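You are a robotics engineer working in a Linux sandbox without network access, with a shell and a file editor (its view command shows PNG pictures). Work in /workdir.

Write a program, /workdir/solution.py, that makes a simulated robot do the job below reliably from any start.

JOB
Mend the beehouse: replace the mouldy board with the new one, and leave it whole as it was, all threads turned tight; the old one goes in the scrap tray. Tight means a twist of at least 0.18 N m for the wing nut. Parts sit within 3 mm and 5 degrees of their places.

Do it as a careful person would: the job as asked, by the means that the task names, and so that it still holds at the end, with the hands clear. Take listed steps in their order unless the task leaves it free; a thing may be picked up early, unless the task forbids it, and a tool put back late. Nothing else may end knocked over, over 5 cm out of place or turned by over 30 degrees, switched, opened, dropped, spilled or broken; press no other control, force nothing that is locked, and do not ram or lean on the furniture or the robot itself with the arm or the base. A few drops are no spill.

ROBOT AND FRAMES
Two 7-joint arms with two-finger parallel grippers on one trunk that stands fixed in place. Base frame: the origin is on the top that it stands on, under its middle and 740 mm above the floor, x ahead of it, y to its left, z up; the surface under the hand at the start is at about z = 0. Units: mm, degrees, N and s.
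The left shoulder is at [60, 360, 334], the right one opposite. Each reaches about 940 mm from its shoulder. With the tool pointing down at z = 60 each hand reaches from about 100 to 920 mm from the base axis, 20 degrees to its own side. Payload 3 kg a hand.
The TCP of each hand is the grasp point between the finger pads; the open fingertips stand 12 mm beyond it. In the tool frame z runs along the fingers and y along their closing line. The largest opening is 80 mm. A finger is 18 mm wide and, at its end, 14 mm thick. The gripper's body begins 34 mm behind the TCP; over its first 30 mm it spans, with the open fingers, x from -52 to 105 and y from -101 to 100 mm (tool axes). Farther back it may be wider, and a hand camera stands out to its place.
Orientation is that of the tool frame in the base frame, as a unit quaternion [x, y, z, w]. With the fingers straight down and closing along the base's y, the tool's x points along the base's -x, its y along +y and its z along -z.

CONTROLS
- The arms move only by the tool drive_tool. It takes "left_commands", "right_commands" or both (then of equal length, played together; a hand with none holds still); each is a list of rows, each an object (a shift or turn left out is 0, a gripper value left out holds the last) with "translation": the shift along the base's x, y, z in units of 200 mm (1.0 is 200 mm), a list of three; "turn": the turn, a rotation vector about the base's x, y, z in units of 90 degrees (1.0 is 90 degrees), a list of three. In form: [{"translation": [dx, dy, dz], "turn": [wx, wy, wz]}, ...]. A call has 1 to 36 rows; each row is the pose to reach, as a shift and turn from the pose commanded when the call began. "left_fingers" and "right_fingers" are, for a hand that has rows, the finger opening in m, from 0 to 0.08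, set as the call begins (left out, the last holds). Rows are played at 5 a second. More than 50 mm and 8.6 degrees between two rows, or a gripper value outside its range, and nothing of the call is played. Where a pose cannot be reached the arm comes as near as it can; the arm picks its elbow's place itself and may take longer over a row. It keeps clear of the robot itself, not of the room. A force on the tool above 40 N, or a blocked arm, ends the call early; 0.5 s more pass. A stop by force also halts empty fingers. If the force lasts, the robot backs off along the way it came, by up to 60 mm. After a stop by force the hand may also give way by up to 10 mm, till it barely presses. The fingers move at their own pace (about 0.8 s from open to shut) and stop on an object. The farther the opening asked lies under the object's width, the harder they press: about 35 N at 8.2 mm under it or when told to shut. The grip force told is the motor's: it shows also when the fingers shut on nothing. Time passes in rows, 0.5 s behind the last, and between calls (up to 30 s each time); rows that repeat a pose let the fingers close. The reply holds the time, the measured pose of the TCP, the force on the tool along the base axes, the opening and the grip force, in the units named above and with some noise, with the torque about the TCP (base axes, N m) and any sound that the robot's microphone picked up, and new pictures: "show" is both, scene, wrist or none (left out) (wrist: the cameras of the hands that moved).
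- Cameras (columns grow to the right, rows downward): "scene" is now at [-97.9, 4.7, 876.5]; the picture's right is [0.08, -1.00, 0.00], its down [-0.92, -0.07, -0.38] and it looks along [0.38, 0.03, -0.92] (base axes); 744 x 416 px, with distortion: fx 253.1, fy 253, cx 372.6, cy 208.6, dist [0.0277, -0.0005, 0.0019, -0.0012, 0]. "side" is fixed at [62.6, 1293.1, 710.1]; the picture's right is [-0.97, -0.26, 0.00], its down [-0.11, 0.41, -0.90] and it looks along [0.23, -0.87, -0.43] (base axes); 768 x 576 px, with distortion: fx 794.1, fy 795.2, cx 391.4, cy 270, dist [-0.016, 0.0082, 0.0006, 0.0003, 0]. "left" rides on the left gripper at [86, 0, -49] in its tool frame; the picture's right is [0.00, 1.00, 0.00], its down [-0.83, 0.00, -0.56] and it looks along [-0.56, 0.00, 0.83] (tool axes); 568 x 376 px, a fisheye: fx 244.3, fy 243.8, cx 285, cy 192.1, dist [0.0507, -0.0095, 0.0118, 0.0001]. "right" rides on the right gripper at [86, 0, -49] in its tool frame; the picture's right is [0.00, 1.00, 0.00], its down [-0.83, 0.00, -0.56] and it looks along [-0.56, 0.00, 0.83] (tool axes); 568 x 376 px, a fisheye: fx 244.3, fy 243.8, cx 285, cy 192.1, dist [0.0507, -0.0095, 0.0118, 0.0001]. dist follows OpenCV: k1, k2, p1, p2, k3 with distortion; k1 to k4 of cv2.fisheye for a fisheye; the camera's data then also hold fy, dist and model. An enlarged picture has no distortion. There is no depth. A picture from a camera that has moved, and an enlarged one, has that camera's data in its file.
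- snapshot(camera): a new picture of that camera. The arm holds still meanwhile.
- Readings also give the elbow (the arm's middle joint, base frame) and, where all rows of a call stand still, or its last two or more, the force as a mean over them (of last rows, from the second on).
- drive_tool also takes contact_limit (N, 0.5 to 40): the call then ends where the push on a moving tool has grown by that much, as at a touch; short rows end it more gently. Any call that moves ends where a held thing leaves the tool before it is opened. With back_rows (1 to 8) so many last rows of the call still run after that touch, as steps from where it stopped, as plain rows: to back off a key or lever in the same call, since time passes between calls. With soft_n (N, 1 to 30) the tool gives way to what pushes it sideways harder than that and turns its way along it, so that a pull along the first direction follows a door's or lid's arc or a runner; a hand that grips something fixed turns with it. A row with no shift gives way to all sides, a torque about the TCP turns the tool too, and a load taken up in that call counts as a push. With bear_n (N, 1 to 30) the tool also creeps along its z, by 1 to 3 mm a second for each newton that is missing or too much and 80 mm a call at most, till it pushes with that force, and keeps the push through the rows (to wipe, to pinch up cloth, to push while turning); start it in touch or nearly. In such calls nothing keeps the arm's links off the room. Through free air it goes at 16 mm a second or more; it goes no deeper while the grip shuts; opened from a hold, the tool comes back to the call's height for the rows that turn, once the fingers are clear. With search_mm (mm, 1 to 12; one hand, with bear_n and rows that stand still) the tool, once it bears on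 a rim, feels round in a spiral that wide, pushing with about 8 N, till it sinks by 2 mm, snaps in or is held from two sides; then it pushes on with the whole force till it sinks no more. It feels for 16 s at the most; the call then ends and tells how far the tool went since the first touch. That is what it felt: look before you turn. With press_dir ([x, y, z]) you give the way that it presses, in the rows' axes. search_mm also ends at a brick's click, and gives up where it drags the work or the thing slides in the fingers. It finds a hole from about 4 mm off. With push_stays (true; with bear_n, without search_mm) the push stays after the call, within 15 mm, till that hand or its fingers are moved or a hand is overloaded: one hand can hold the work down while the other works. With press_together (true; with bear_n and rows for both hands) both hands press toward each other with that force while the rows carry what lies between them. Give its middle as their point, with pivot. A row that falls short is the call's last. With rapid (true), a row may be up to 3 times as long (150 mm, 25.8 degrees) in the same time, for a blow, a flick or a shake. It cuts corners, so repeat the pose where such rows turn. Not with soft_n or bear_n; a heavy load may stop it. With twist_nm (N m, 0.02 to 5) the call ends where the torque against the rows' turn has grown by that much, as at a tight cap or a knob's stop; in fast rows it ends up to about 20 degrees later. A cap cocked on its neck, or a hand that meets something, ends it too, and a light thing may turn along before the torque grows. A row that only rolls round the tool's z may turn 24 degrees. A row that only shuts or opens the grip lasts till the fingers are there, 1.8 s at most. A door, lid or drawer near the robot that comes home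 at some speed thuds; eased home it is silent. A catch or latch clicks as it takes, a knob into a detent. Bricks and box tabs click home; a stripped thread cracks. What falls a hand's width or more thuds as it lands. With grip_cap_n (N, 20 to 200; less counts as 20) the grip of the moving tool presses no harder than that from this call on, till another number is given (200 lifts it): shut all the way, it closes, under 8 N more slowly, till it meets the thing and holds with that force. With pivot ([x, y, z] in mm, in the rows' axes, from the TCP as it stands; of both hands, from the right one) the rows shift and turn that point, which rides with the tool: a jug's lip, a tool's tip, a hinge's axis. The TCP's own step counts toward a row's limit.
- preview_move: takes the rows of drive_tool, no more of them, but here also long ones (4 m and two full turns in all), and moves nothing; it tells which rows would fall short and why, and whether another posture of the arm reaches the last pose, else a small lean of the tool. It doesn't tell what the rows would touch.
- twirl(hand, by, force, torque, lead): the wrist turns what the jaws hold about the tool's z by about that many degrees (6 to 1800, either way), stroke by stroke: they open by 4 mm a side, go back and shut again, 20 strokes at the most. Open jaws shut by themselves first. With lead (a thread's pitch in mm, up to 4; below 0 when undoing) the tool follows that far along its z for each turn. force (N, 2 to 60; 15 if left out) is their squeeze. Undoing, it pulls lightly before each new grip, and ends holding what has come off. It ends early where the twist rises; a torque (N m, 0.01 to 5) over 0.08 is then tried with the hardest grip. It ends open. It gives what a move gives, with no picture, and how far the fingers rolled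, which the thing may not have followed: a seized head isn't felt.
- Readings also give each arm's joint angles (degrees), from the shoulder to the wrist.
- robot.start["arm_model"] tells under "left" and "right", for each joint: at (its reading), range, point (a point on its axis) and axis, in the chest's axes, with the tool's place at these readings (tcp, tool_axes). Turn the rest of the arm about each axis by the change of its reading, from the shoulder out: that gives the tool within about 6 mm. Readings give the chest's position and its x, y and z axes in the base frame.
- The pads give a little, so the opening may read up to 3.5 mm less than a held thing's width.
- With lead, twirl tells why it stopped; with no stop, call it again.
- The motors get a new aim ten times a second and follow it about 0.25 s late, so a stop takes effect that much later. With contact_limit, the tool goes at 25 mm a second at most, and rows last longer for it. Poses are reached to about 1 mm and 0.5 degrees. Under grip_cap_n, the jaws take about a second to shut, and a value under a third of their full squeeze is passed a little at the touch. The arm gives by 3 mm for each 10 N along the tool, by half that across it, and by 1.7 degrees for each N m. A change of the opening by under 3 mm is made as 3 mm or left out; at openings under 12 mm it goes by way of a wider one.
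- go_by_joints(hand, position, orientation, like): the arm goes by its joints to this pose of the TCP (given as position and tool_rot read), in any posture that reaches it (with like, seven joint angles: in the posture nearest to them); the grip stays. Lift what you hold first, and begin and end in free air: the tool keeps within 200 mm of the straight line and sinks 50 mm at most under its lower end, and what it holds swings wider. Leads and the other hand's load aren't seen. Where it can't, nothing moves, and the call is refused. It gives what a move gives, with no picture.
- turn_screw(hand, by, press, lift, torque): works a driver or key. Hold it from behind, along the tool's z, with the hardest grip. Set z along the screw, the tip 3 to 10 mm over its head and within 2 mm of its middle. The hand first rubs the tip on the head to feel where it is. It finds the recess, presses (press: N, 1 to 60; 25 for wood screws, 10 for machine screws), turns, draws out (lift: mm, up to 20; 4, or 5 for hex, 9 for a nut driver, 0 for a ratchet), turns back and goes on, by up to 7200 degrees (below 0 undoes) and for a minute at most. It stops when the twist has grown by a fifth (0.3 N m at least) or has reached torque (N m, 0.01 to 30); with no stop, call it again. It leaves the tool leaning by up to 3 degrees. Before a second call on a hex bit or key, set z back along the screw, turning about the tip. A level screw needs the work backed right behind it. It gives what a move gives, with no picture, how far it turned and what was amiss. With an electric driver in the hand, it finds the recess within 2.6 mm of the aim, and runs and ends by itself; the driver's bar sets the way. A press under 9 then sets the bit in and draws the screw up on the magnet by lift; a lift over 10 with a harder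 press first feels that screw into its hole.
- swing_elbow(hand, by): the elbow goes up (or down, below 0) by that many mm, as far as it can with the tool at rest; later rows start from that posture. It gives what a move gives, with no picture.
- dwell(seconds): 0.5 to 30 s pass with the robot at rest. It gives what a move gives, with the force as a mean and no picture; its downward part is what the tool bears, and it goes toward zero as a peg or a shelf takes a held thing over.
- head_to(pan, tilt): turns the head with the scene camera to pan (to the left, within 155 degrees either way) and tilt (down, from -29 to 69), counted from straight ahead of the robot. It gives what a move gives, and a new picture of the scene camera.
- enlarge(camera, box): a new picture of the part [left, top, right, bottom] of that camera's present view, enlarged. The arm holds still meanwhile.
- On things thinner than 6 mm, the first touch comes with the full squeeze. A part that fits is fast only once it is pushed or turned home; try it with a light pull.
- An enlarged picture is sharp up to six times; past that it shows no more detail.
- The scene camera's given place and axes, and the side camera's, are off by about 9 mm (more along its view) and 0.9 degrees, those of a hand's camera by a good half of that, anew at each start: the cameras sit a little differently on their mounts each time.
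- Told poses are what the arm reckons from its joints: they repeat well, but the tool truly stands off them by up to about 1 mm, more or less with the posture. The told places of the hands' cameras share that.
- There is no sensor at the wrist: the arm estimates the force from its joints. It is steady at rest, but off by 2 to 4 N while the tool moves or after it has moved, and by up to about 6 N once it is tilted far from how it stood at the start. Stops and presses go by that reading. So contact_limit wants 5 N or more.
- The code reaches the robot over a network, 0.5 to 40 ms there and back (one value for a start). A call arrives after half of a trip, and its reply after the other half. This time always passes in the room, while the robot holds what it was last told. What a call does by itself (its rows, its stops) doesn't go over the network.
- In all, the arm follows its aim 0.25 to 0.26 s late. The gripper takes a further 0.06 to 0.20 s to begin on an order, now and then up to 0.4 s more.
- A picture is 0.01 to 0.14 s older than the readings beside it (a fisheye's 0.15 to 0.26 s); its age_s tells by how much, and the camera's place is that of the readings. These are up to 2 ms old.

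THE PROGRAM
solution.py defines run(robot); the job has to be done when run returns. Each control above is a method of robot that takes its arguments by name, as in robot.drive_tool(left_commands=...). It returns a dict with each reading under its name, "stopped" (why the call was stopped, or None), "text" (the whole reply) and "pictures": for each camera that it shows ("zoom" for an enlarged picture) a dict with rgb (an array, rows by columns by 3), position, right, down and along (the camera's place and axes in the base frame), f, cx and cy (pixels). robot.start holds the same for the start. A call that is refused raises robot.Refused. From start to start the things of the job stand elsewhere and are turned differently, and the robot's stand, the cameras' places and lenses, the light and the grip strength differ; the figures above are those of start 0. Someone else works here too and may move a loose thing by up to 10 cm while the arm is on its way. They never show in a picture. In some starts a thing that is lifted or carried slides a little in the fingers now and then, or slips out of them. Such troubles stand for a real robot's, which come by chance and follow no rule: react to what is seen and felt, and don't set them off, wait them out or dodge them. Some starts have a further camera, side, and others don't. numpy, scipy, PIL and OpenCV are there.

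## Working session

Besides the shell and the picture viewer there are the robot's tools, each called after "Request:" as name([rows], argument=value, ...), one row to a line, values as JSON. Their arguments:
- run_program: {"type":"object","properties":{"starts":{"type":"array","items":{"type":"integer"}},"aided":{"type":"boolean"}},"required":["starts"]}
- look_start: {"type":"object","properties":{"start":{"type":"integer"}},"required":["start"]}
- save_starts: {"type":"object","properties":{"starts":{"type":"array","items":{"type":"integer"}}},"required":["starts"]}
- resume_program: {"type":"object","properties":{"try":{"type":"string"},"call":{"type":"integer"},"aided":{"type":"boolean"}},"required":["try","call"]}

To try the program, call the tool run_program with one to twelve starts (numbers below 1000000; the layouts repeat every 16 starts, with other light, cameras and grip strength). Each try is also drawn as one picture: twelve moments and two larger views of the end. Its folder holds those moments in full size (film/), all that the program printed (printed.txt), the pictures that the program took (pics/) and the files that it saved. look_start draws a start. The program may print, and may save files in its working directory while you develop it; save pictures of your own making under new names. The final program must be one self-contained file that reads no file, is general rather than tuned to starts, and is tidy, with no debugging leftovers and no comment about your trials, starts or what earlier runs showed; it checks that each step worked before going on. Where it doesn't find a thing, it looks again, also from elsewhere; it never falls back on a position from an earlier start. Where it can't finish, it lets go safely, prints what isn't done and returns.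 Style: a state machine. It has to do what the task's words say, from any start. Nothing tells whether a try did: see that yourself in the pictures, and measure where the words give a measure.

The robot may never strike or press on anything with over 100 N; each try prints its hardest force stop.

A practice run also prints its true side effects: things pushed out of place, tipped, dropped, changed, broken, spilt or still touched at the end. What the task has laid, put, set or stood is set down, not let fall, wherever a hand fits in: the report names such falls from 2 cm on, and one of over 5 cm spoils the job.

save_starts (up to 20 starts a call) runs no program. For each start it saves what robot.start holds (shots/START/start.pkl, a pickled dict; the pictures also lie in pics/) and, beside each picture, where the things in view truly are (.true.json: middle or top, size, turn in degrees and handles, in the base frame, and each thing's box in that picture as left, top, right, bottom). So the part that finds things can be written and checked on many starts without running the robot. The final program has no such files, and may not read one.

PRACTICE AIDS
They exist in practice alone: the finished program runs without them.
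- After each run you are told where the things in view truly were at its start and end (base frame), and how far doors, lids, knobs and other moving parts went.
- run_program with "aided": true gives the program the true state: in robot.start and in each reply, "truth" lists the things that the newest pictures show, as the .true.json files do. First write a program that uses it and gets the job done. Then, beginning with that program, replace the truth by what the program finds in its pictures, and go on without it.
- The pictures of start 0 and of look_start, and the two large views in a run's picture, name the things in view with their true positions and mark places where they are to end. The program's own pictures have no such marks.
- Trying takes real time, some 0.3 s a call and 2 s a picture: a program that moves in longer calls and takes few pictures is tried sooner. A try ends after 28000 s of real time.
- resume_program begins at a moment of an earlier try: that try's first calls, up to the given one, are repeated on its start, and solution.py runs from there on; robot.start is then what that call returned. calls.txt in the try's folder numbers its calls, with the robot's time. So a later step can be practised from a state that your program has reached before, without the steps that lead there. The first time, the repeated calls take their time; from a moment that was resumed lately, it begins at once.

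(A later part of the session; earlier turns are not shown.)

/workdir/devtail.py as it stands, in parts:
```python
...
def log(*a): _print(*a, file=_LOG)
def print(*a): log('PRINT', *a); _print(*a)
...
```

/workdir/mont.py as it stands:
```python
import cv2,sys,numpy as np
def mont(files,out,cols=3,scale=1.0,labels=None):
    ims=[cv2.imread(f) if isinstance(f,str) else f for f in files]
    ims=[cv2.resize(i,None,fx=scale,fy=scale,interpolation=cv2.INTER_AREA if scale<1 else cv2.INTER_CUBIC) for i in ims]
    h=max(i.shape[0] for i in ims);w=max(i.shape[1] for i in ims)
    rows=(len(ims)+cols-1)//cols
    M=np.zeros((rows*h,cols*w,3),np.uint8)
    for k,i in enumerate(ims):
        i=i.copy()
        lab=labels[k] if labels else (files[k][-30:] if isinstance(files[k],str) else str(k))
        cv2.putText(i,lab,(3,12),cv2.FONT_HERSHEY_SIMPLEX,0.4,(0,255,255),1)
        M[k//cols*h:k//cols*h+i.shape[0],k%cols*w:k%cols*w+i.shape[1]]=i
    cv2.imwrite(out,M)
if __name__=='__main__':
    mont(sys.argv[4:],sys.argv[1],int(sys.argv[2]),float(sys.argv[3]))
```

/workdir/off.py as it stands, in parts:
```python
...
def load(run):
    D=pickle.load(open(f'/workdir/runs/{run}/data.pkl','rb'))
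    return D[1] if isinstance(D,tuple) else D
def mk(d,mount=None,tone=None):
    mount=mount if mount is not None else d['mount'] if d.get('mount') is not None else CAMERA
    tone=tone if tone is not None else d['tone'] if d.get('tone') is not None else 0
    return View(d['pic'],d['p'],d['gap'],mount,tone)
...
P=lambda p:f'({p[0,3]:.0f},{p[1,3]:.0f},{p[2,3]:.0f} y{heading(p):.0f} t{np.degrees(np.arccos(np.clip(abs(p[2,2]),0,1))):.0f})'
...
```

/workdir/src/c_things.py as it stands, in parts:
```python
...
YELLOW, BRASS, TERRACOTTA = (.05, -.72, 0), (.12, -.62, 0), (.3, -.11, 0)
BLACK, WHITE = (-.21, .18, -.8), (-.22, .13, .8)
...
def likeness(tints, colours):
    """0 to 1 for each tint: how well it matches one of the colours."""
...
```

Request:
run_program(starts=[16,17,20,21,24,29,30,22], aided=true)

```text
start 16: the program ran to its end; ended at 792 s after 349 calls; force stops 0; side effects: none; picture: runs/023_start16/film.png
truly, at the start (base frame, mm): blue nest board middle [285.0, 170.0, 30.0], turned -90.0 degrees; white nest board middle [285.0, 170.0, 46.0], turned -90.0 degrees; red nest board middle [285.0, 170.0, 62.0], turned -90.0 degrees; new board middle [267.0, 373.0, 8.0], turned -178.0 degrees; green nest board middle [285.0, 170.0, 94.0], turned -90.0 degrees; orange nest board middle [285.0, 170.0, 110.0], turned -90.0 degrees; nest roof middle [285.0, 170.0, 133.0], turned -90.0 degrees; wing nut middle [240.0, 170.0, 158.0], turned -90.0 degrees; wing nut middle [330.0, 170.0, 158.0], turned -90.0 degrees; mouldy board middle [285.0, 170.0, 78.0], turned -90.0 degrees; scrap tray top [208.0, -84.0, 4.0], turned -75.0 degrees; leaflet middle [600.0, 98.0, 133.0], turned -88.0 degrees
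truly, at the end (base frame, mm): blue nest board middle [285.0, 169.0, 30.0], turned -90.0 degrees; white nest board middle [285.0, 169.0, 46.0], turned -90.0 degrees; red nest board middle [285.0, 169.0, 62.0], turned -90.0 degrees; new board middle [481.0, -200.0, 8.0], turned -45.0 degrees; green nest board middle [285.0, -20.0, 36.0], turned -15.0 degrees; orange nest board middle [420.0, -4.0, 8.0], turned -15.0 degrees; nest roof middle [571.0, -334.0, 15.0], turned -90.0 degrees; wing nut middle [435.0, 310.0, 10.0], turned -174.0 degrees; wing nut middle [375.0, -139.0, 10.0], turned -104.0 degrees; mouldy board middle [360.0, -289.0, 8.0], turned -120.0 degrees; scrap tray top [208.0, -84.0, 4.0], turned -75.0 degrees
Mishap: the left hand was stopped in row 4 (left hand): the held thing left the tool; the commanded pose is now the measured one
Mishap: something lies under the board 5
Mishap: something lies under the board 5
Mishap: the board 5 does not lie where it was put
Mishap: the scrap tray is not where it was
Mishap: the scrap tray is not where it was
Not done: the new board is not on the rods; the board 6 is not on the rods; the board 5 is not on the rods; the roof is not on the rods; the near wing nut is not known to be tight; the far wing nut is not known to be tight; the mouldy board is not in the tray

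start 17: the program ran to its end; ended at 620 s after 353 calls; force stops 0; side effects: none; picture: runs/023_start17/film.png
truly, at the start (base frame, mm): blue nest board middle [235.0, 170.0, 30.0], turned -90.0 degrees; white nest board middle [235.0, 170.0, 46.0], turned -90.0 degrees; red nest board middle [235.0, 170.0, 62.0], turned -90.0 degrees; new board middle [359.0, 345.0, 8.0], turned 76.0 degrees; green nest board middle [235.0, 170.0, 94.0], turned -90.0 degrees; orange nest board middle [235.0, 170.0, 110.0], turned -90.0 degrees; nest roof middle [235.0, 170.0, 133.0], turned -90.0 degrees; wing nut middle [190.0, 170.0, 158.0], turned -90.0 degrees; wing nut middle [280.0, 170.0, 158.0], turned -90.0 degrees; mouldy board middle [235.0, 170.0, 78.0], turned -90.0 degrees; scrap tray top [295.0, -125.0, 4.0], turned -122.0 degrees; leaflet middle [583.0, 154.0, 133.0], turned -90.0 degrees; scrap tray middle [295.0, -125.0, 14.0], turned -122.0 degrees
truly, at the end (base frame, mm): blue nest board middle [234.0, 168.0, 30.0], turned -90.0 degrees; white nest board middle [234.0, 168.0, 46.0], turned -90.0 degrees; red nest board middle [234.0, 168.0, 62.0], turned -90.0 degrees; new board middle [359.0, 345.0, 8.0], turned 76.0 degrees; green nest board middle [390.0, 55.0, 8.0], turned 0.0 degrees; orange nest board middle [519.0, -142.0, 8.0], turned 22.0 degrees; nest roof middle [586.0, -336.0, 15.0], turned -90.0 degrees; wing nut middle [180.0, 90.0, 10.0], turned 28.0 degrees; wing nut middle [421.0, 204.0, 10.0], turned 148.0 degrees; mouldy board middle [361.0, -335.0, 8.0], turned -90.0 degrees; scrap tray top [295.0, -125.0, 4.0], turned -122.0 degrees
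DROP near wing nut [179.3 90.3 214.2 22.3]
Mishap: dropped on purpose
DROP board 6 [233.7 168.2 183.1 0.3]
Mishap: dropped on purpose
DROP board 6 [520.1 -145.9 219.2 112.7]
Mishap: dropped on purpose
Mishap: the scrap tray is not where it was
Mishap: the scrap tray is not where it was
Mishap: the scrap tray is not where it was
Mishap: the scrap tray is not where it was
Mishap: the scrap tray is not where it was
Mishap: the scrap tray is not where it was
Not done: the new board is not on the rods; the board 6 is not on the rods; the board 5 is not on the rods; the roof is not on the rods; the near wing nut is not known to be tight; the far wing nut is not known to be tight; the mouldy board is not in the tray

start 20: the program ran to its end; ended at 986 s after 663 calls; force stops 0; side effects: none; picture: runs/023_start20/film.png
truly, at the start (base frame, mm): blue nest board middle [285.0, 120.0, 30.0], turned -90.0 degrees; white nest board middle [285.0, 120.0, 46.0], turned -90.0 degrees; red nest board middle [285.0, 120.0, 62.0], turned -90.0 degrees; new board middle [218.0, 496.0, 8.0], turned -48.0 degrees; green nest board middle [285.0, 120.0, 94.0], turned -90.0 degrees; orange nest board middle [285.0, 120.0, 110.0], turned -90.0 degrees; nest roof middle [285.0, 120.0, 133.0], turned -90.0 degrees; wing nut middle [240.0, 120.0, 158.0], turned -90.0 degrees; wing nut middle [330.0, 120.0, 158.0], turned -90.0 degrees; mouldy board middle [285.0, 120.0, 78.0], turned -90.0 degrees; scrap tray top [211.0, -167.0, 4.0], turned -107.0 degrees; leaflet middle [572.0, 89.0, 133.0], turned -79.0 degrees
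truly, at the end (base frame, mm): blue nest board middle [285.0, 119.0, 30.0], turned -90.0 degrees; white nest board middle [285.0, 119.0, 45.0], turned -90.0 degrees; red nest board middle [285.0, 119.0, 61.0], turned -90.0 degrees; new board middle [285.0, 119.0, 77.0], turned -90.0 degrees; green nest board middle [285.0, 119.0, 93.0], turned -90.0 degrees; orange nest board middle [285.0, 119.0, 109.0], turned -90.0 degrees; nest roof middle [286.0, 119.0, 132.0], turned -90.0 degrees; wing nut middle [240.0, 120.0, 157.0], turned 20.0 degrees; wing nut middle [330.0, 119.0, 157.0], turned -75.0 degrees; mouldy board middle [210.0, -168.0, 12.0], turned 74.0 degrees; scrap tray top [212.0, -164.0, 4.0], turned -108.0 degrees
DROP far wing nut [570.8 -230.5 213.9 45.4]
Mishap: dropped on purpose
Mishap: the far wing nut is not where it was
The near wing nut bears 0.63 N m.
The far wing nut bears 0.63 N m.
Done.

start 21: the program ran to its end; ended at 518 s after 296 calls; force stops 0; side effects: none; picture: runs/023_start21/film.png
truly, at the start (base frame, mm): blue nest board middle [285.0, 170.0, 30.0], turned -90.0 degrees; white nest board middle [285.0, 170.0, 46.0], turned -90.0 degrees; red nest board middle [285.0, 170.0, 62.0], turned -90.0 degrees; new board middle [354.0, 325.0, 8.0], turned 56.0 degrees; green nest board middle [285.0, 170.0, 94.0], turned -90.0 degrees; orange nest board middle [285.0, 170.0, 110.0], turned -90.0 degrees; nest roof middle [285.0, 170.0, 133.0], turned -90.0 degrees; wing nut middle [240.0, 170.0, 158.0], turned -90.0 degrees; wing nut middle [330.0, 170.0, 158.0], turned -90.0 degrees; mouldy board middle [285.0, 170.0, 78.0], turned -90.0 degrees; scrap tray top [257.0, -72.0, 4.0], turned -75.0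 degrees; leaflet middle [570.0, 48.0, 133.0], turned -84.0 degrees
truly, at the end (base frame, mm): blue nest board middle [285.0, 169.0, 30.0], turned -90.0 degrees; white nest board middle [285.0, 169.0, 46.0], turned -90.0 degrees; red nest board middle [285.0, 169.0, 62.0], turned -90.0 degrees; new board middle [405.0, -155.0, 8.0], turned -15.0 degrees; green nest board middle [390.0, 325.0, 8.0], turned 105.0 degrees; orange nest board middle [556.0, -274.0, 8.0], turned -30.0 degrees; nest roof middle [396.0, -87.0, 40.0], turned -99.0 degrees; wing nut middle [269.0, 55.0, 10.0], turned -87.0 degrees; wing nut middle [420.0, 56.0, 10.0], turned -178.0 degrees; mouldy board middle [420.0, -320.0, 8.0], turned 45.0 degrees; scrap tray top [257.0, -72.0, 4.0], turned -74.0 degrees
DROP roof [393.6 -91.8 219.1 -7.5]
Mishap: dropped on purpose
Mishap: the right hand was stopped in row 10 (right hand): the held thing left the tool; the commanded pose is now the measured one
Mishap: there is no place for the board 4
Mishap: there is no place for the board 4
Mishap: there is no place for the board 4
Mishap: there is no place for the board 4
Mishap: there is no place for the board 4
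Not done: the new board is not on the rods; the board 6 is not on the rods; the board 5 is not on the rods; the roof is not on the rods; the near wing nut is not known to be tight; the far wing nut is not known to be tight; the mouldy board is not in the tray

start 24: the program ran to its end; ended at 995 s after 668 calls; force stops 0; side effects: none; picture: runs/023_start24/film.png
truly, at the start (base frame, mm): blue nest board middle [235.0, 170.0, 30.0], turned -90.0 degrees; white nest board middle [235.0, 170.0, 46.0], turned -90.0 degrees; red nest board middle [235.0, 170.0, 62.0], turned -90.0 degrees; new board middle [409.0, 387.0, 8.0], turned 143.0 degrees; green nest board middle [235.0, 170.0, 94.0], turned -90.0 degrees; orange nest board middle [235.0, 170.0, 110.0], turned -90.0 degrees; nest roof middle [235.0, 170.0, 133.0], turned -90.0 degrees; wing nut middle [190.0, 170.0, 158.0], turned -90.0 degrees; wing nut middle [280.0, 170.0, 158.0], turned -90.0 degrees; mouldy board middle [235.0, 170.0, 78.0], turned -90.0 degrees; scrap tray top [229.0, -183.0, 4.0], turned -113.0 degrees; leaflet middle [555.0, 70.0, 133.0], turned -84.0 degrees
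truly, at the end (base frame, mm): blue nest board middle [236.0, 169.0, 30.0], turned -90.0 degrees; white nest board middle [236.0, 169.0, 45.0], turned -90.0 degrees; red nest board middle [236.0, 169.0, 61.0], turned -90.0 degrees; new board middle [236.0, 169.0, 77.0], turned -90.0 degrees; green nest board middle [236.0, 169.0, 93.0], turned -90.0 degrees; orange nest board middle [237.0, 169.0, 109.0], turned -90.0 degrees; nest roof middle [235.0, 169.0, 132.0], turned -90.0 degrees; wing nut middle [191.0, 169.0, 157.0], turned 26.0 degrees; wing nut middle [281.0, 168.0, 157.0], turned -65.0 degrees; mouldy board middle [232.0, -182.0, 12.0], turned -113.0 degrees; scrap tray top [232.0, -178.0, 4.0], turned -113.0 degrees
DROP new board [374.4 324.2 172.7 30.0]
Mishap: dropped on purpose
DROP new board [235.4 169.7 185.1 -0.1]
Mishap: dropped on purpose
The near wing nut bears 0.54 N m.
The far wing nut bears 0.39 N m.
Done.

start 29: the program ran to its end; ended at 565 s after 335 calls; force stops 0; side effects: none; picture: runs/023_start29/film.png
truly, at the start (base frame, mm): blue nest board middle [235.0, 120.0, 30.0], turned -90.0 degrees; white nest board middle [235.0, 120.0, 46.0], turned -90.0 degrees; red nest board middle [235.0, 120.0, 62.0], turned -90.0 degrees; new board middle [331.0, 385.0, 8.0], turned -166.0 degrees; green nest board middle [235.0, 120.0, 94.0], turned -90.0 degrees; nest roof middle [235.0, 120.0, 133.0], turned -90.0 degrees; wing nut middle [190.0, 120.0, 158.0], turned -90.0 degrees; wing nut middle [280.0, 120.0, 158.0], turned -90.0 degrees; mouldy board middle [235.0, 120.0, 78.0], turned -90.0 degrees; scrap tray top [339.0, -151.0, 4.0], turned -99.0 degrees; leaflet middle [589.0, 198.0, 133.0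], turned -92.0 degrees; scrap tray middle [339.0, -151.0, 14.0], turned -99.0 degrees
truly, at the end (base frame, mm): blue nest board middle [235.0, 119.0, 30.0], turned -90.0 degrees; white nest board middle [235.0, 119.0, 46.0], turned -90.0 degrees; red nest board middle [235.0, 119.0, 62.0], turned -90.0 degrees; new board middle [235.0, 120.0, 78.0], turned -90.0 degrees; green nest board middle [235.0, 119.0, 94.0], turned -90.0 degrees; orange nest board middle [234.0, 119.0, 110.0], turned -90.0 degrees; nest roof middle [319.0, -33.0, 15.0], turned 84.0 degrees; wing nut middle [151.0, -65.0, 10.0], turned 1.0 degrees; wing nut middle [312.0, -76.0, 7.0], turned 161.0 degrees; mouldy board middle [336.0, -149.0, 12.0], turned 80.0 degrees; scrap tray top [338.0, -153.0, 4.0], turned -98.0 degrees
DROP roof [305.4 42.8 209.1 22.5]
Mishap: dropped on purpose
Mishap: no hand can get at the roof
Mishap: no hand can get at the roof
Mishap: no hand can get at the roof
Mishap: no hand can get at the roof
Mishap: no hand can get at the roof
Mishap: no hand can get at the roof
Not done: the roof is not on the rods; the near wing nut is not known to be tight; the far wing nut is not known to be tight

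start 30: the program ran to its end; ended at 725 s after 351 calls; force stops 0; side effects: none; picture: runs/023_start30/film.png
truly, at the start (base frame, mm): blue nest board middle [285.0, 220.0, 30.0], turned -90.0 degrees; white nest board middle [285.0, 220.0, 46.0], turned -90.0 degrees; red nest board middle [285.0, 220.0, 62.0], turned -90.0 degrees; new board middle [289.0, 402.0, 8.0], turned -61.0 degrees; green nest board middle [285.0, 220.0, 94.0], turned -90.0 degrees; orange nest board middle [285.0, 220.0, 110.0], turned -90.0 degrees; nest roof middle [285.0, 220.0, 133.0], turned -90.0 degrees; wing nut middle [240.0, 220.0, 158.0], turned -90.0 degrees; wing nut middle [330.0, 220.0, 158.0], turned -90.0 degrees; mouldy board middle [285.0, 220.0, 78.0], turned -90.0 degrees; scrap tray top [230.0, -160.0, 4.0], turned -105.0 degrees; leaflet middle [549.0, 165.0, 133.0], turned -85.0 degrees; slate foot middle [285.0, 220.0, 81.0], turned -90.0 degrees
truly, at the end (base frame, mm): blue nest board middle [285.0, 219.0, 30.0], turned -90.0 degrees; white nest board middle [285.0, 219.0, 46.0], turned -90.0 degrees; red nest board middle [285.0, 219.0, 62.0], turned -90.0 degrees; new board middle [285.0, 219.0, 78.0], turned -91.0 degrees; green nest board middle [285.0, 220.0, 94.0], turned -91.0 degrees; orange nest board middle [345.0, 144.0, 21.0], turned -90.0 degrees; nest roof middle [420.0, -170.0, 15.0], turned -15.0 degrees; wing nut middle [150.0, 100.0, 10.0], turned 0.0 degrees; wing nut middle [388.0, 67.0, 10.0], turned -21.0 degrees; mouldy board middle [232.0, -159.0, 12.0], turned 75.0 degrees; scrap tray top [230.0, -160.0, 4.0], turned -105.0 degrees
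DROP far wing nut [387.3 66.8 213.5 -178.9]
Mishap: dropped on purpose
DROP board 6 [335.8 150.3 220.2 -3.2]
Mishap: dropped on purpose
Mishap: the board 6 is not where it was
Mishap: no hand can get at the board 6
Mishap: no hand can get at the board 6
Mishap: no hand can get at the board 6
Mishap: no hand can get at the board 6
Mishap: no hand can get at the board 6
Not done: the board 6 is not on the rods; the roof is not on the rods; the near wing nut is not known to be tight; the far wing nut is not known to be tight

start 22: the program ran to its end; ended at 1001 s after 684 calls; force stops 0; side effects: none; picture: runs/023_start22/film.png
truly, at the start (base frame, mm): blue nest board middle [285.0, 120.0, 30.0], turned -90.0 degrees; white nest board middle [285.0, 120.0, 46.0], turned -90.0 degrees; red nest board middle [285.0, 120.0, 62.0], turned -90.0 degrees; new board middle [298.0, 359.0, 8.0], turned 52.0 degrees; green nest board middle [285.0, 120.0, 94.0], turned -90.0 degrees; orange nest board middle [285.0, 120.0, 110.0], turned -90.0 degrees; nest roof middle [285.0, 120.0, 133.0], turned -90.0 degrees; wing nut middle [240.0, 120.0, 158.0], turned -90.0 degrees; wing nut middle [330.0, 120.0, 158.0], turned -90.0 degrees; mouldy board middle [285.0, 120.0, 78.0], turned -90.0 degrees; scrap tray top [329.0, -289.0, 4.0], turned -81.0 degrees; leaflet middle [504.0, 89.0, 133.0], turned -89.0 degrees; slate foot middle [285.0, 120.0, 81.0], turned -90.0 degrees
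truly, at the end (base frame, mm): blue nest board middle [286.0, 120.0, 30.0], turned -90.0 degrees; white nest board middle [286.0, 120.0, 45.0], turned -90.0 degrees; red nest board middle [286.0, 120.0, 61.0], turned -90.0 degrees; new board middle [286.0, 121.0, 77.0], turned -90.0 degrees; green nest board middle [285.0, 121.0, 93.0], turned -90.0 degrees; orange nest board middle [285.0, 120.0, 109.0], turned -90.0 degrees; nest roof middle [285.0, 120.0, 132.0], turned -90.0 degrees; wing nut middle [241.0, 121.0, 157.0], turned 18.0 degrees; wing nut middle [331.0, 120.0, 157.0], turned -78.0 degrees; mouldy board middle [329.0, -288.0, 12.0], turned -82.0 degrees; scrap tray top [329.0, -289.0, 4.0], turned -81.0 degrees
DROP board 6 [510.2 -228.9 263.7 75.4]
Mishap: dropped on purpose
DROP board 6 [510.0 -230.1 263.7 75.3]
Mishap: dropped on purpose
The near wing nut bears 0.63 N m.
The far wing nut bears 0.61 N m.
Done.
```

```bash
cd /workdir; cat > lg.sh <<'E'
# lg.sh RUN PATTERN BEFORE AFTER [width] [nth]
n=$(grep -n "$2" runs/$1/log.txt | sed -n "${6:-1}p" | cut -d: -f1); sed -n "$((n-$3>0?n-$3:1)),$((n+$4))p" runs/$1/log.txt | sed -E 's/ j\[[^]]*\]//; s/   preview (left|right) hand would fall short:/ PV/' | cut -c1-${5:-150}
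E
chmod +x lg.sh; ./lg.sh 023_start17 "tray is not where" 22 14; echo; ./lg.sh 023_start16 "left the tool" 12 42
```

```text
#201 362.1 r n19 [221.0 112.4 211.0] 0 F[0 -2 -1] T-0.06 g80.0  
   look 40 #202
   track beehouse True 0.78 [232.5 167.2 0.0 0.5] err[-1.5 -0.8 -70.0 0.5] tilt0
   examine board 4 True [[-0.13, -0.24, -0.0], [-0.19, -0.05, -0.0], [-0.27, 0.11, -0.0]]
== scrap at call 202
> seize right board 4 
#204 366.0 r n12 [220.1 166.8 128.7] 1 F[-2 -2 -1] T-0.07 g69.1  
   look 41 #205
   track beehouse True 0.82 [233.5 167.3 0.0 0.3] err[-0.5 -0.7 -70.0 0.3] tilt0
#206 367.6 r n2 [221.0 167.3 106.2] 0 F[-2 -3 -0] T-0.06 g69.1  
#207 369.1 r n5 [220.8 167.5 84.0] 0 F[0 -3 1] T-0.03 g69.1  
#208 370.9 r n2 [220.7 167.4 83.8] 0 F[0 -2 1] T-0.04 g57.4  
#209 374.9 r n17 [221.2 167.2 196.6] 0 F[-2 -3 -2] T0.05 g57.4  
   look 42 #210
   fit [-0.1 -0.   0.3] [-0.   0.5  0.2] 0.93
   hold board 4 [-12.6  -0.   13.7] err[-0.1 0.2 -0.1 0.4] tilt0
> set_down right  scrap tray
#212 382.8 r n32 [279.7 -651.8 63.1] -66 F[-2 -3 -2] T-0.05 g57.4  
   look 43 #213
   fit [ 0.1 -0.   0. ] [-0.  -0.1  0. ] 0.89
   hold board 4 [-12.6  -0.1  13.7] err[-0.1 0.6 0.5 0.3] tilt0
   track scrap tray False 0.31,0.46 [284.7 -663.3 0.0 -65.5] err[-10.3 -538.3 10.0 -33.5] tiltNone
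PRINT Mishap: the scrap tray is not where it was
== recover at call 213
> clear right
#214 388.2 r n20 [278.9 -651.4 229.7] -66 F[-1 -1 -1] T-0.12 g57.4  
   look 44 #215
   fit [ 0.  -0.  -0.1] [-0.   0.1 -0. ] 0.9
   hold board 4 [-12.7  -0.1  13.8] err[0.1 -0.1 0.0 0.3] tilt0
> set_down right 
#217 392.5 r n12 [347.7 -331.4 58.7] -15 F[-2 -2 -2] T-0.03 g57.4  
   look 45 #218
   fit [-0.2  0.   0.2] [-0.   0.1  0. ] 0.88
   hold board 4 [-12.5  -0.1  13.6] err[-0.3 0.2 0.8 -0.0] tilt2
#219 395.8 r n11 [348.8 -332.1 14.1] -15 F[0 -2 -1] T-0.09 g57.4 row 11 (right changed by as much as was asked; the 
   lower 0.7
#220 397.7 r n6 [348.1 -331.4 58.5] -15 F[-2 -3 -1] T-0.09 g69.4  

#63 168.0 l n18 [265.6 411.9 61.9] 91 F[0 -2 1] T-0.11 g68.8  
   look 14 #64
   end 1.84
   track new board True 0.99 [266.7 372.2 0.0 -88.5] err[-0.3 -0.8 0.0 -0.5] tilt0
#65 169.5 l n3 [265.2 426.7 33.0] 92 F[0 -1 1] T-0.03 g68.8  
#66 171.0 l n5 [266.1 411.8 16.9] 92 F[0 -2 0] T-0.06 g68.8  
#67 172.9 l n2 [266.1 411.8 16.8] 92 F[0 -2 0] T-0.04 g57.6  
#68 175.0 l n8 [265.6 411.6 61.3] 92 F[-0 -2 -1] T-0.16 g57.6  
   look 15 #69
   fit [-0.8  0.   0.8] [-0.  -0.5 -0.3] 1.0
   hold new board [18.4 -0.  38.1] err[-0.3 0.4 0.7 -0.5] tilt1
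> set_down left 
#71 190.3 l n35 [265.7 411.7 203.8] 92 F[0 -1 0] T-0.07 g0.0 row 4 (left hand): the held thing left the tool; t 
PRINT Mishap: the left hand was stopped in row 4 (left hand): the held thing left the tool; the commanded pose is now the measured one
== recover at call 71
> clear left
#72 192.0 l n6 [265.7 411.8 230.5] 92 F[-0 -1 -0] T-0.04 g0.0  
> trace new board
> locate new board
#74 195.6 l n14 [317.1 375.9 329.9] 3 F[0 -1 1] T-0.13 g80.0  
   look 16 #75
   patches [261.  420.2]
#77 200.6 l n20 [260.5 419.3 150.5] -131 F[-1 1 1] T-0.03 g80.0  
   look 17 #78
   look 18 #79
#81 207.2 l n16 [261.0 420.5 149.2] -26 F[-0 -1 0] T-0.18 g80.0  
   look 19 #82
   look 20 #83
#85 211.2 l n15 [261.4 420.4 150.9] 69 F[-1 -0 2] T-0.21 g80.0  
   look 21 #86
   look 22 #87
   outline 3 [261.8 419.7 0.6 80.8] tilt0 0.90
   end -1.65
   track new board True 0.91,1.00 [261.4 420.1 0.0 -99.4] err[0.4 -0.9 0.0 -0.4] tilt0
   PIN new board True [261.4 420.1 0.0 -99.4] tilt0 err[0.4 -0.9 0.0 -0.4] tilt0
== fetch at call 87
   reserved new board[480.0 -215.0 0.0 75.0] roof[585.0 -290.0 0.0 60.0] board 6[420.0 -5.0 0.0 75.0] board 5[285.0 -5.0 0.0 105.0] near wing nut[435.
> relay new board
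> seize left new board 
#90 219.2 l n7 [264.1 435.0 60.8] 81 F[-0 -1 0] T-0.04 g68.8  
   look 23 #91
   end 1.8
   track new board True 0.97 [261.7 420.2 0.0 -99.4] err[0.7 -0.8 0.0 -0.4] tilt0
#92 220.8 l n3 [266.0 450.3 33.4] 80 F[-0 -1 2] T0.04 g68.8  
#93 222.3 l n5 [263.8 435.0 16.9] 80 F[0 -1 2] T0.04 g68.8  
#94 223.6 l n2 [263.8 435.0 16.8] 80 F[0 -1 2] T0.03 g57.6  
#95 225.8 l n8 [263.6 435.5 61.9] 80 F[0 -1 -1] T0.03 g57.6  
   look 24 #96
   fit [-0.4  0.3  0.5] [-0.   0.   0.3] 0.96
   hold new board [-0.  -0.3 21.9] err[0.5 0.0 0.7 -0.4] tilt0
> set_down left 
#98 238.2 l n36 [470.7 -211.2 320.6] -135 F[0 0 -1] T0.02 g57.6  
#99 240.7 l n8 [469.7 -210.6 61.5] -135 F[0 -0 0] T0.03 g57.6  
   look 25 #100
   fit [ 0.1 -0.1 -0. ] [-0.1 -0.4 -0.3] 0.87
```

```bash
cd /workdir && for s in 16 17 20 21 22 24 29 30; do echo "-- $s"; sed -n '1,/== fetch/p' runs/023_start$s/log.txt | grep -E "seek|track" | cut -c1-110 | tr -s ' ' | paste -sd'|' | sed 's/tiltNone//g; s/tilt[0-9]*//g' | cut -c1-900; done; python - <<'E'
from off import *
ims=[]
for s in(16,17,21):
    D=load(f'023_start{s}'); d=D[2]; v=mk(d); print(s,d['tone'],P(v.tool))
    ims.append(np.vstack([v.picture['rgb'][...,::-1],(np.dstack([likeness(v.tints,[c]) for c in(BLACK,WHITE,TERRACOTTA)])*255).astype(np.uint8)]))
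cv2.imwrite('v/a.png',np.hstack(ims))
E
```

```text
-- 16
 seek [282.0 162.0 118.0 -0.0] 0.65| track beehouse True 0.70 [284.4 168.6 0.0 0.3] err[-0.6 -1.4 -70.0 0.3] | seek [612.0 96.0 0.0 -0.0] 0.61| track leaflet True 0.58 [602.0 98.2 0.0 1.7] | seek [366.0 -678.0 0.0 -70.0] 0.54| track scrap tray False 0.19 [366.0 -678.0 0.0 -70.0] err[158.0 -594.0 10.0 -85.0] | seek [366.0 -678.0 0.0 -70.0] 0.56| track scrap tray False 0.19,0.35 [366.0 -678.0 0.0 -70.0] err[158.0 -594.0 10.0 -85.0] | seek [102.0 180.0 0.0 -50.0] 0.57| track scrap tray False 0.43,0.46 [102.0 180.0 0.0 -50.0] err[-106.0 264.0 10.0 -65.0] | seek [102.0 210.0 0.0 35.0] 0.57| track scrap tray False 0.38 [102.0 210.0 0.0 35.0] err[-106.0 294.0 10.0 20.0] | seek [150.0 -606.0 0.0 -75.0] 0.61| track scrap tray False 0.33,0.33 [150.0 -606.0 0.0 -75.0] err[-58.0 -522.0 10.0 -90.0] | seek [300.0 -342.0 0.0 -35.0] 0.61| track scrap tray False 0.24 [300.0 -342.0 0.0 -35.0] err[92.0 -25
-- 17
 seek [240.0 162.0 118.0 -0.0] 0.69| track beehouse True 0.90 [234.2 168.2 0.0 -0.0] err[-0.8 -1.8 -70.0 -0.0] | seek [576.0 144.0 0.0 3.0] 0.86| track leaflet True 0.64 [583.4 151.3 0.0 -0.3] | seek [300.0 -654.0 0.0 -50.0] 0.45| track scrap tray True 0.57,0.49 [284.7 -663.3 0.0 -65.5] err[-10.3 -538.3 10.0 -33.5] | seek [354.0 336.0 0.0 -15.0] 0.83| track new board True 0.64,0.77,0.78 [357.0 342.1 0.0 165.5] err[-2.0 -2.9 0.0 -0.5] | track beehouse True 0.80 [233.3 169.3 0.0 -0.1] err[-1.7 -0.7 -70.0 -0.1] 
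-- 20
 seek [288.0 114.0 118.0 -0.0] 0.78| track beehouse True 0.84 [285.0 118.3 0.0 -0.2] err[0.0 -1.7 -70.0 -0.2] | seek [576.0 84.0 0.0 12.0] 0.91| track leaflet True 0.64 [575.2 87.7 0.0 10.5] err[3.2 -1.3 -0.5 -0.5] | seek [216.0 -162.0 0.0 -15.0] 0.44| track scrap tray True 0.85 [211.5 -168.4 0.0 -16.5] err[0.5 -1.4 10.0 0.5] | seek [222.0 486.0 0.0 40.0] 0.57| track new board True 0.86 [219.1 494.4 0.0 42.4] err[1.1 -1.6 0.0 0.4] | track beehouse True 0.81 [285.1 119.1 0.0 0.0] err[0.1 -0.9 -70.0 0.0] 
-- 21
 seek [282.0 162.0 118.0 -0.0] 0.92| track beehouse True 0.88 [285.1 167.8 0.0 0.1] err[0.1 -2.2 -70.0 0.1] | seek [576.0 36.0 0.0 9.0] 0.83| track leaflet True 0.69 [572.5 45.5 0.0 6.0] err[2.5 -2.5 -0.5 -0.0] | seek [258.0 -78.0 0.0 15.0] 0.99| track scrap tray True 0.65 [258.4 -72.1 0.0 13.9] err[1.4 -0.1 10.0 -1.1] | seek [354.0 318.0 0.0 -35.0] 0.85| track new board True 0.74 [354.0 321.6 0.0 -35.1] err[0.0 -3.4 0.0 178.9] | track beehouse True 0.89 [285.5 169.5 0.0 -0.2] err[0.5 -0.5 -70.0 -0.2] 
-- 22
 seek [282.0 120.0 118.0 -0.0] 0.9| track beehouse True 0.82 [284.8 119.2 0.0 -0.1] err[-0.2 -0.8 -70.0 -0.1] | seek [504.0 84.0 0.0 3.0] 0.84| track leaflet True 0.62 [513.6 86.2 0.0 3.2] err[9.6 -2.8 -0.5 2.2] | seek [324.0 -288.0 0.0 10.0] 0.96| track scrap tray True 0.94 [329.2 -287.9 0.0 8.6] err[0.2 1.1 10.0 -0.4] | seek [294.0 354.0 0.0 -40.0] 0.95| track new board True 0.85,0.98 [297.8 358.8 0.0 142.2] err[-0.2 -0.2 0.0 0.2] | track beehouse True 0.85 [284.9 119.4 0.0 -0.0] err[-0.1 -0.6 -70.0 -0.0] 
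-- 24
 seek [240.0 168.0 118.0 -0.0] 0.96| track beehouse True 0.89 [235.8 169.3 0.0 0.2] err[0.8 -0.7 -70.0 0.2] | seek [564.0 72.0 0.0 6.0] 0.93| track leaflet True 0.64 [558.8 70.3 0.0 5.6] err[3.8 0.3 -0.5 -0.4] | seek [228.0 -180.0 0.0 -20.0] 0.99| track scrap tray True 0.82 [232.5 -183.1 0.0 -22.9] err[3.5 -0.1 10.0 0.1] | seek [408.0 384.0 0.0 55.0] 0.94| track new board True 0.80,0.90 [409.1 387.7 0.0 -126.5] err[0.1 0.7 0.0 0.5] | track beehouse True 0.89 [235.5 169.5 0.0 0.1] err[0.5 -0.5 -70.0 0.1] 
-- 29
 seek [240.0 120.0 118.0 -0.0] 0.98| track beehouse True 0.96 [234.3 120.1 0.0 -0.1] err[-0.7 0.1 -70.0 -0.1] | seek [576.0 192.0 0.0 -3.0] 0.84| track leaflet True 0.69 [590.0 196.1 0.0 -2.3] | seek [336.0 -150.0 0.0 -10.0] 1.0| track scrap tray True 0.84 [336.6 -148.6 0.0 -9.9] err[-2.4 2.4 10.0 -0.9] | seek [330.0 378.0 0.0 -75.0] 0.97| track new board True 0.95 [330.8 384.7 0.0 -76.2] err[-0.2 -0.3 0.0 -0.2] | track beehouse True 0.85 [233.8 120.1 0.0 -0.1] err[-1.2 0.1 -70.0 -0.1] 
-- 30
 seek [288.0 222.0 118.0 -0.0] 0.81| track beehouse True 0.87 [283.4 220.2 0.0 0.2] err[-1.6 0.2 -70.0 0.2] | seek [540.0 156.0 0.0 6.0] 0.9| track leaflet True 0.67 [549.9 166.6 0.0 4.6] | seek [228.0 -162.0 0.0 -15.0] 0.82| track scrap tray True 0.80 [231.8 -159.3 0.0 -15.0] err[1.8 0.7 10.0 0.0] | seek [288.0 402.0 0.0 30.0] 0.86| track new board True 0.79 [286.8 403.0 0.0 29.3] err[-2.2 1.0 0.0 0.3] | track beehouse True 0.80 [284.3 220.0 0.0 0.2] err[-0.7 -0.0 -70.0 0.2] 
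16 [ 0.43 -0.43 -0.18] (259,-0,400 y0 t0)
17 [ 0.3  -0.34 -0.21] (260,-0,400 y-0 t0)
21 [ 0.27 -0.12 -0.65] (260,-0,400 y-0 t0)
```

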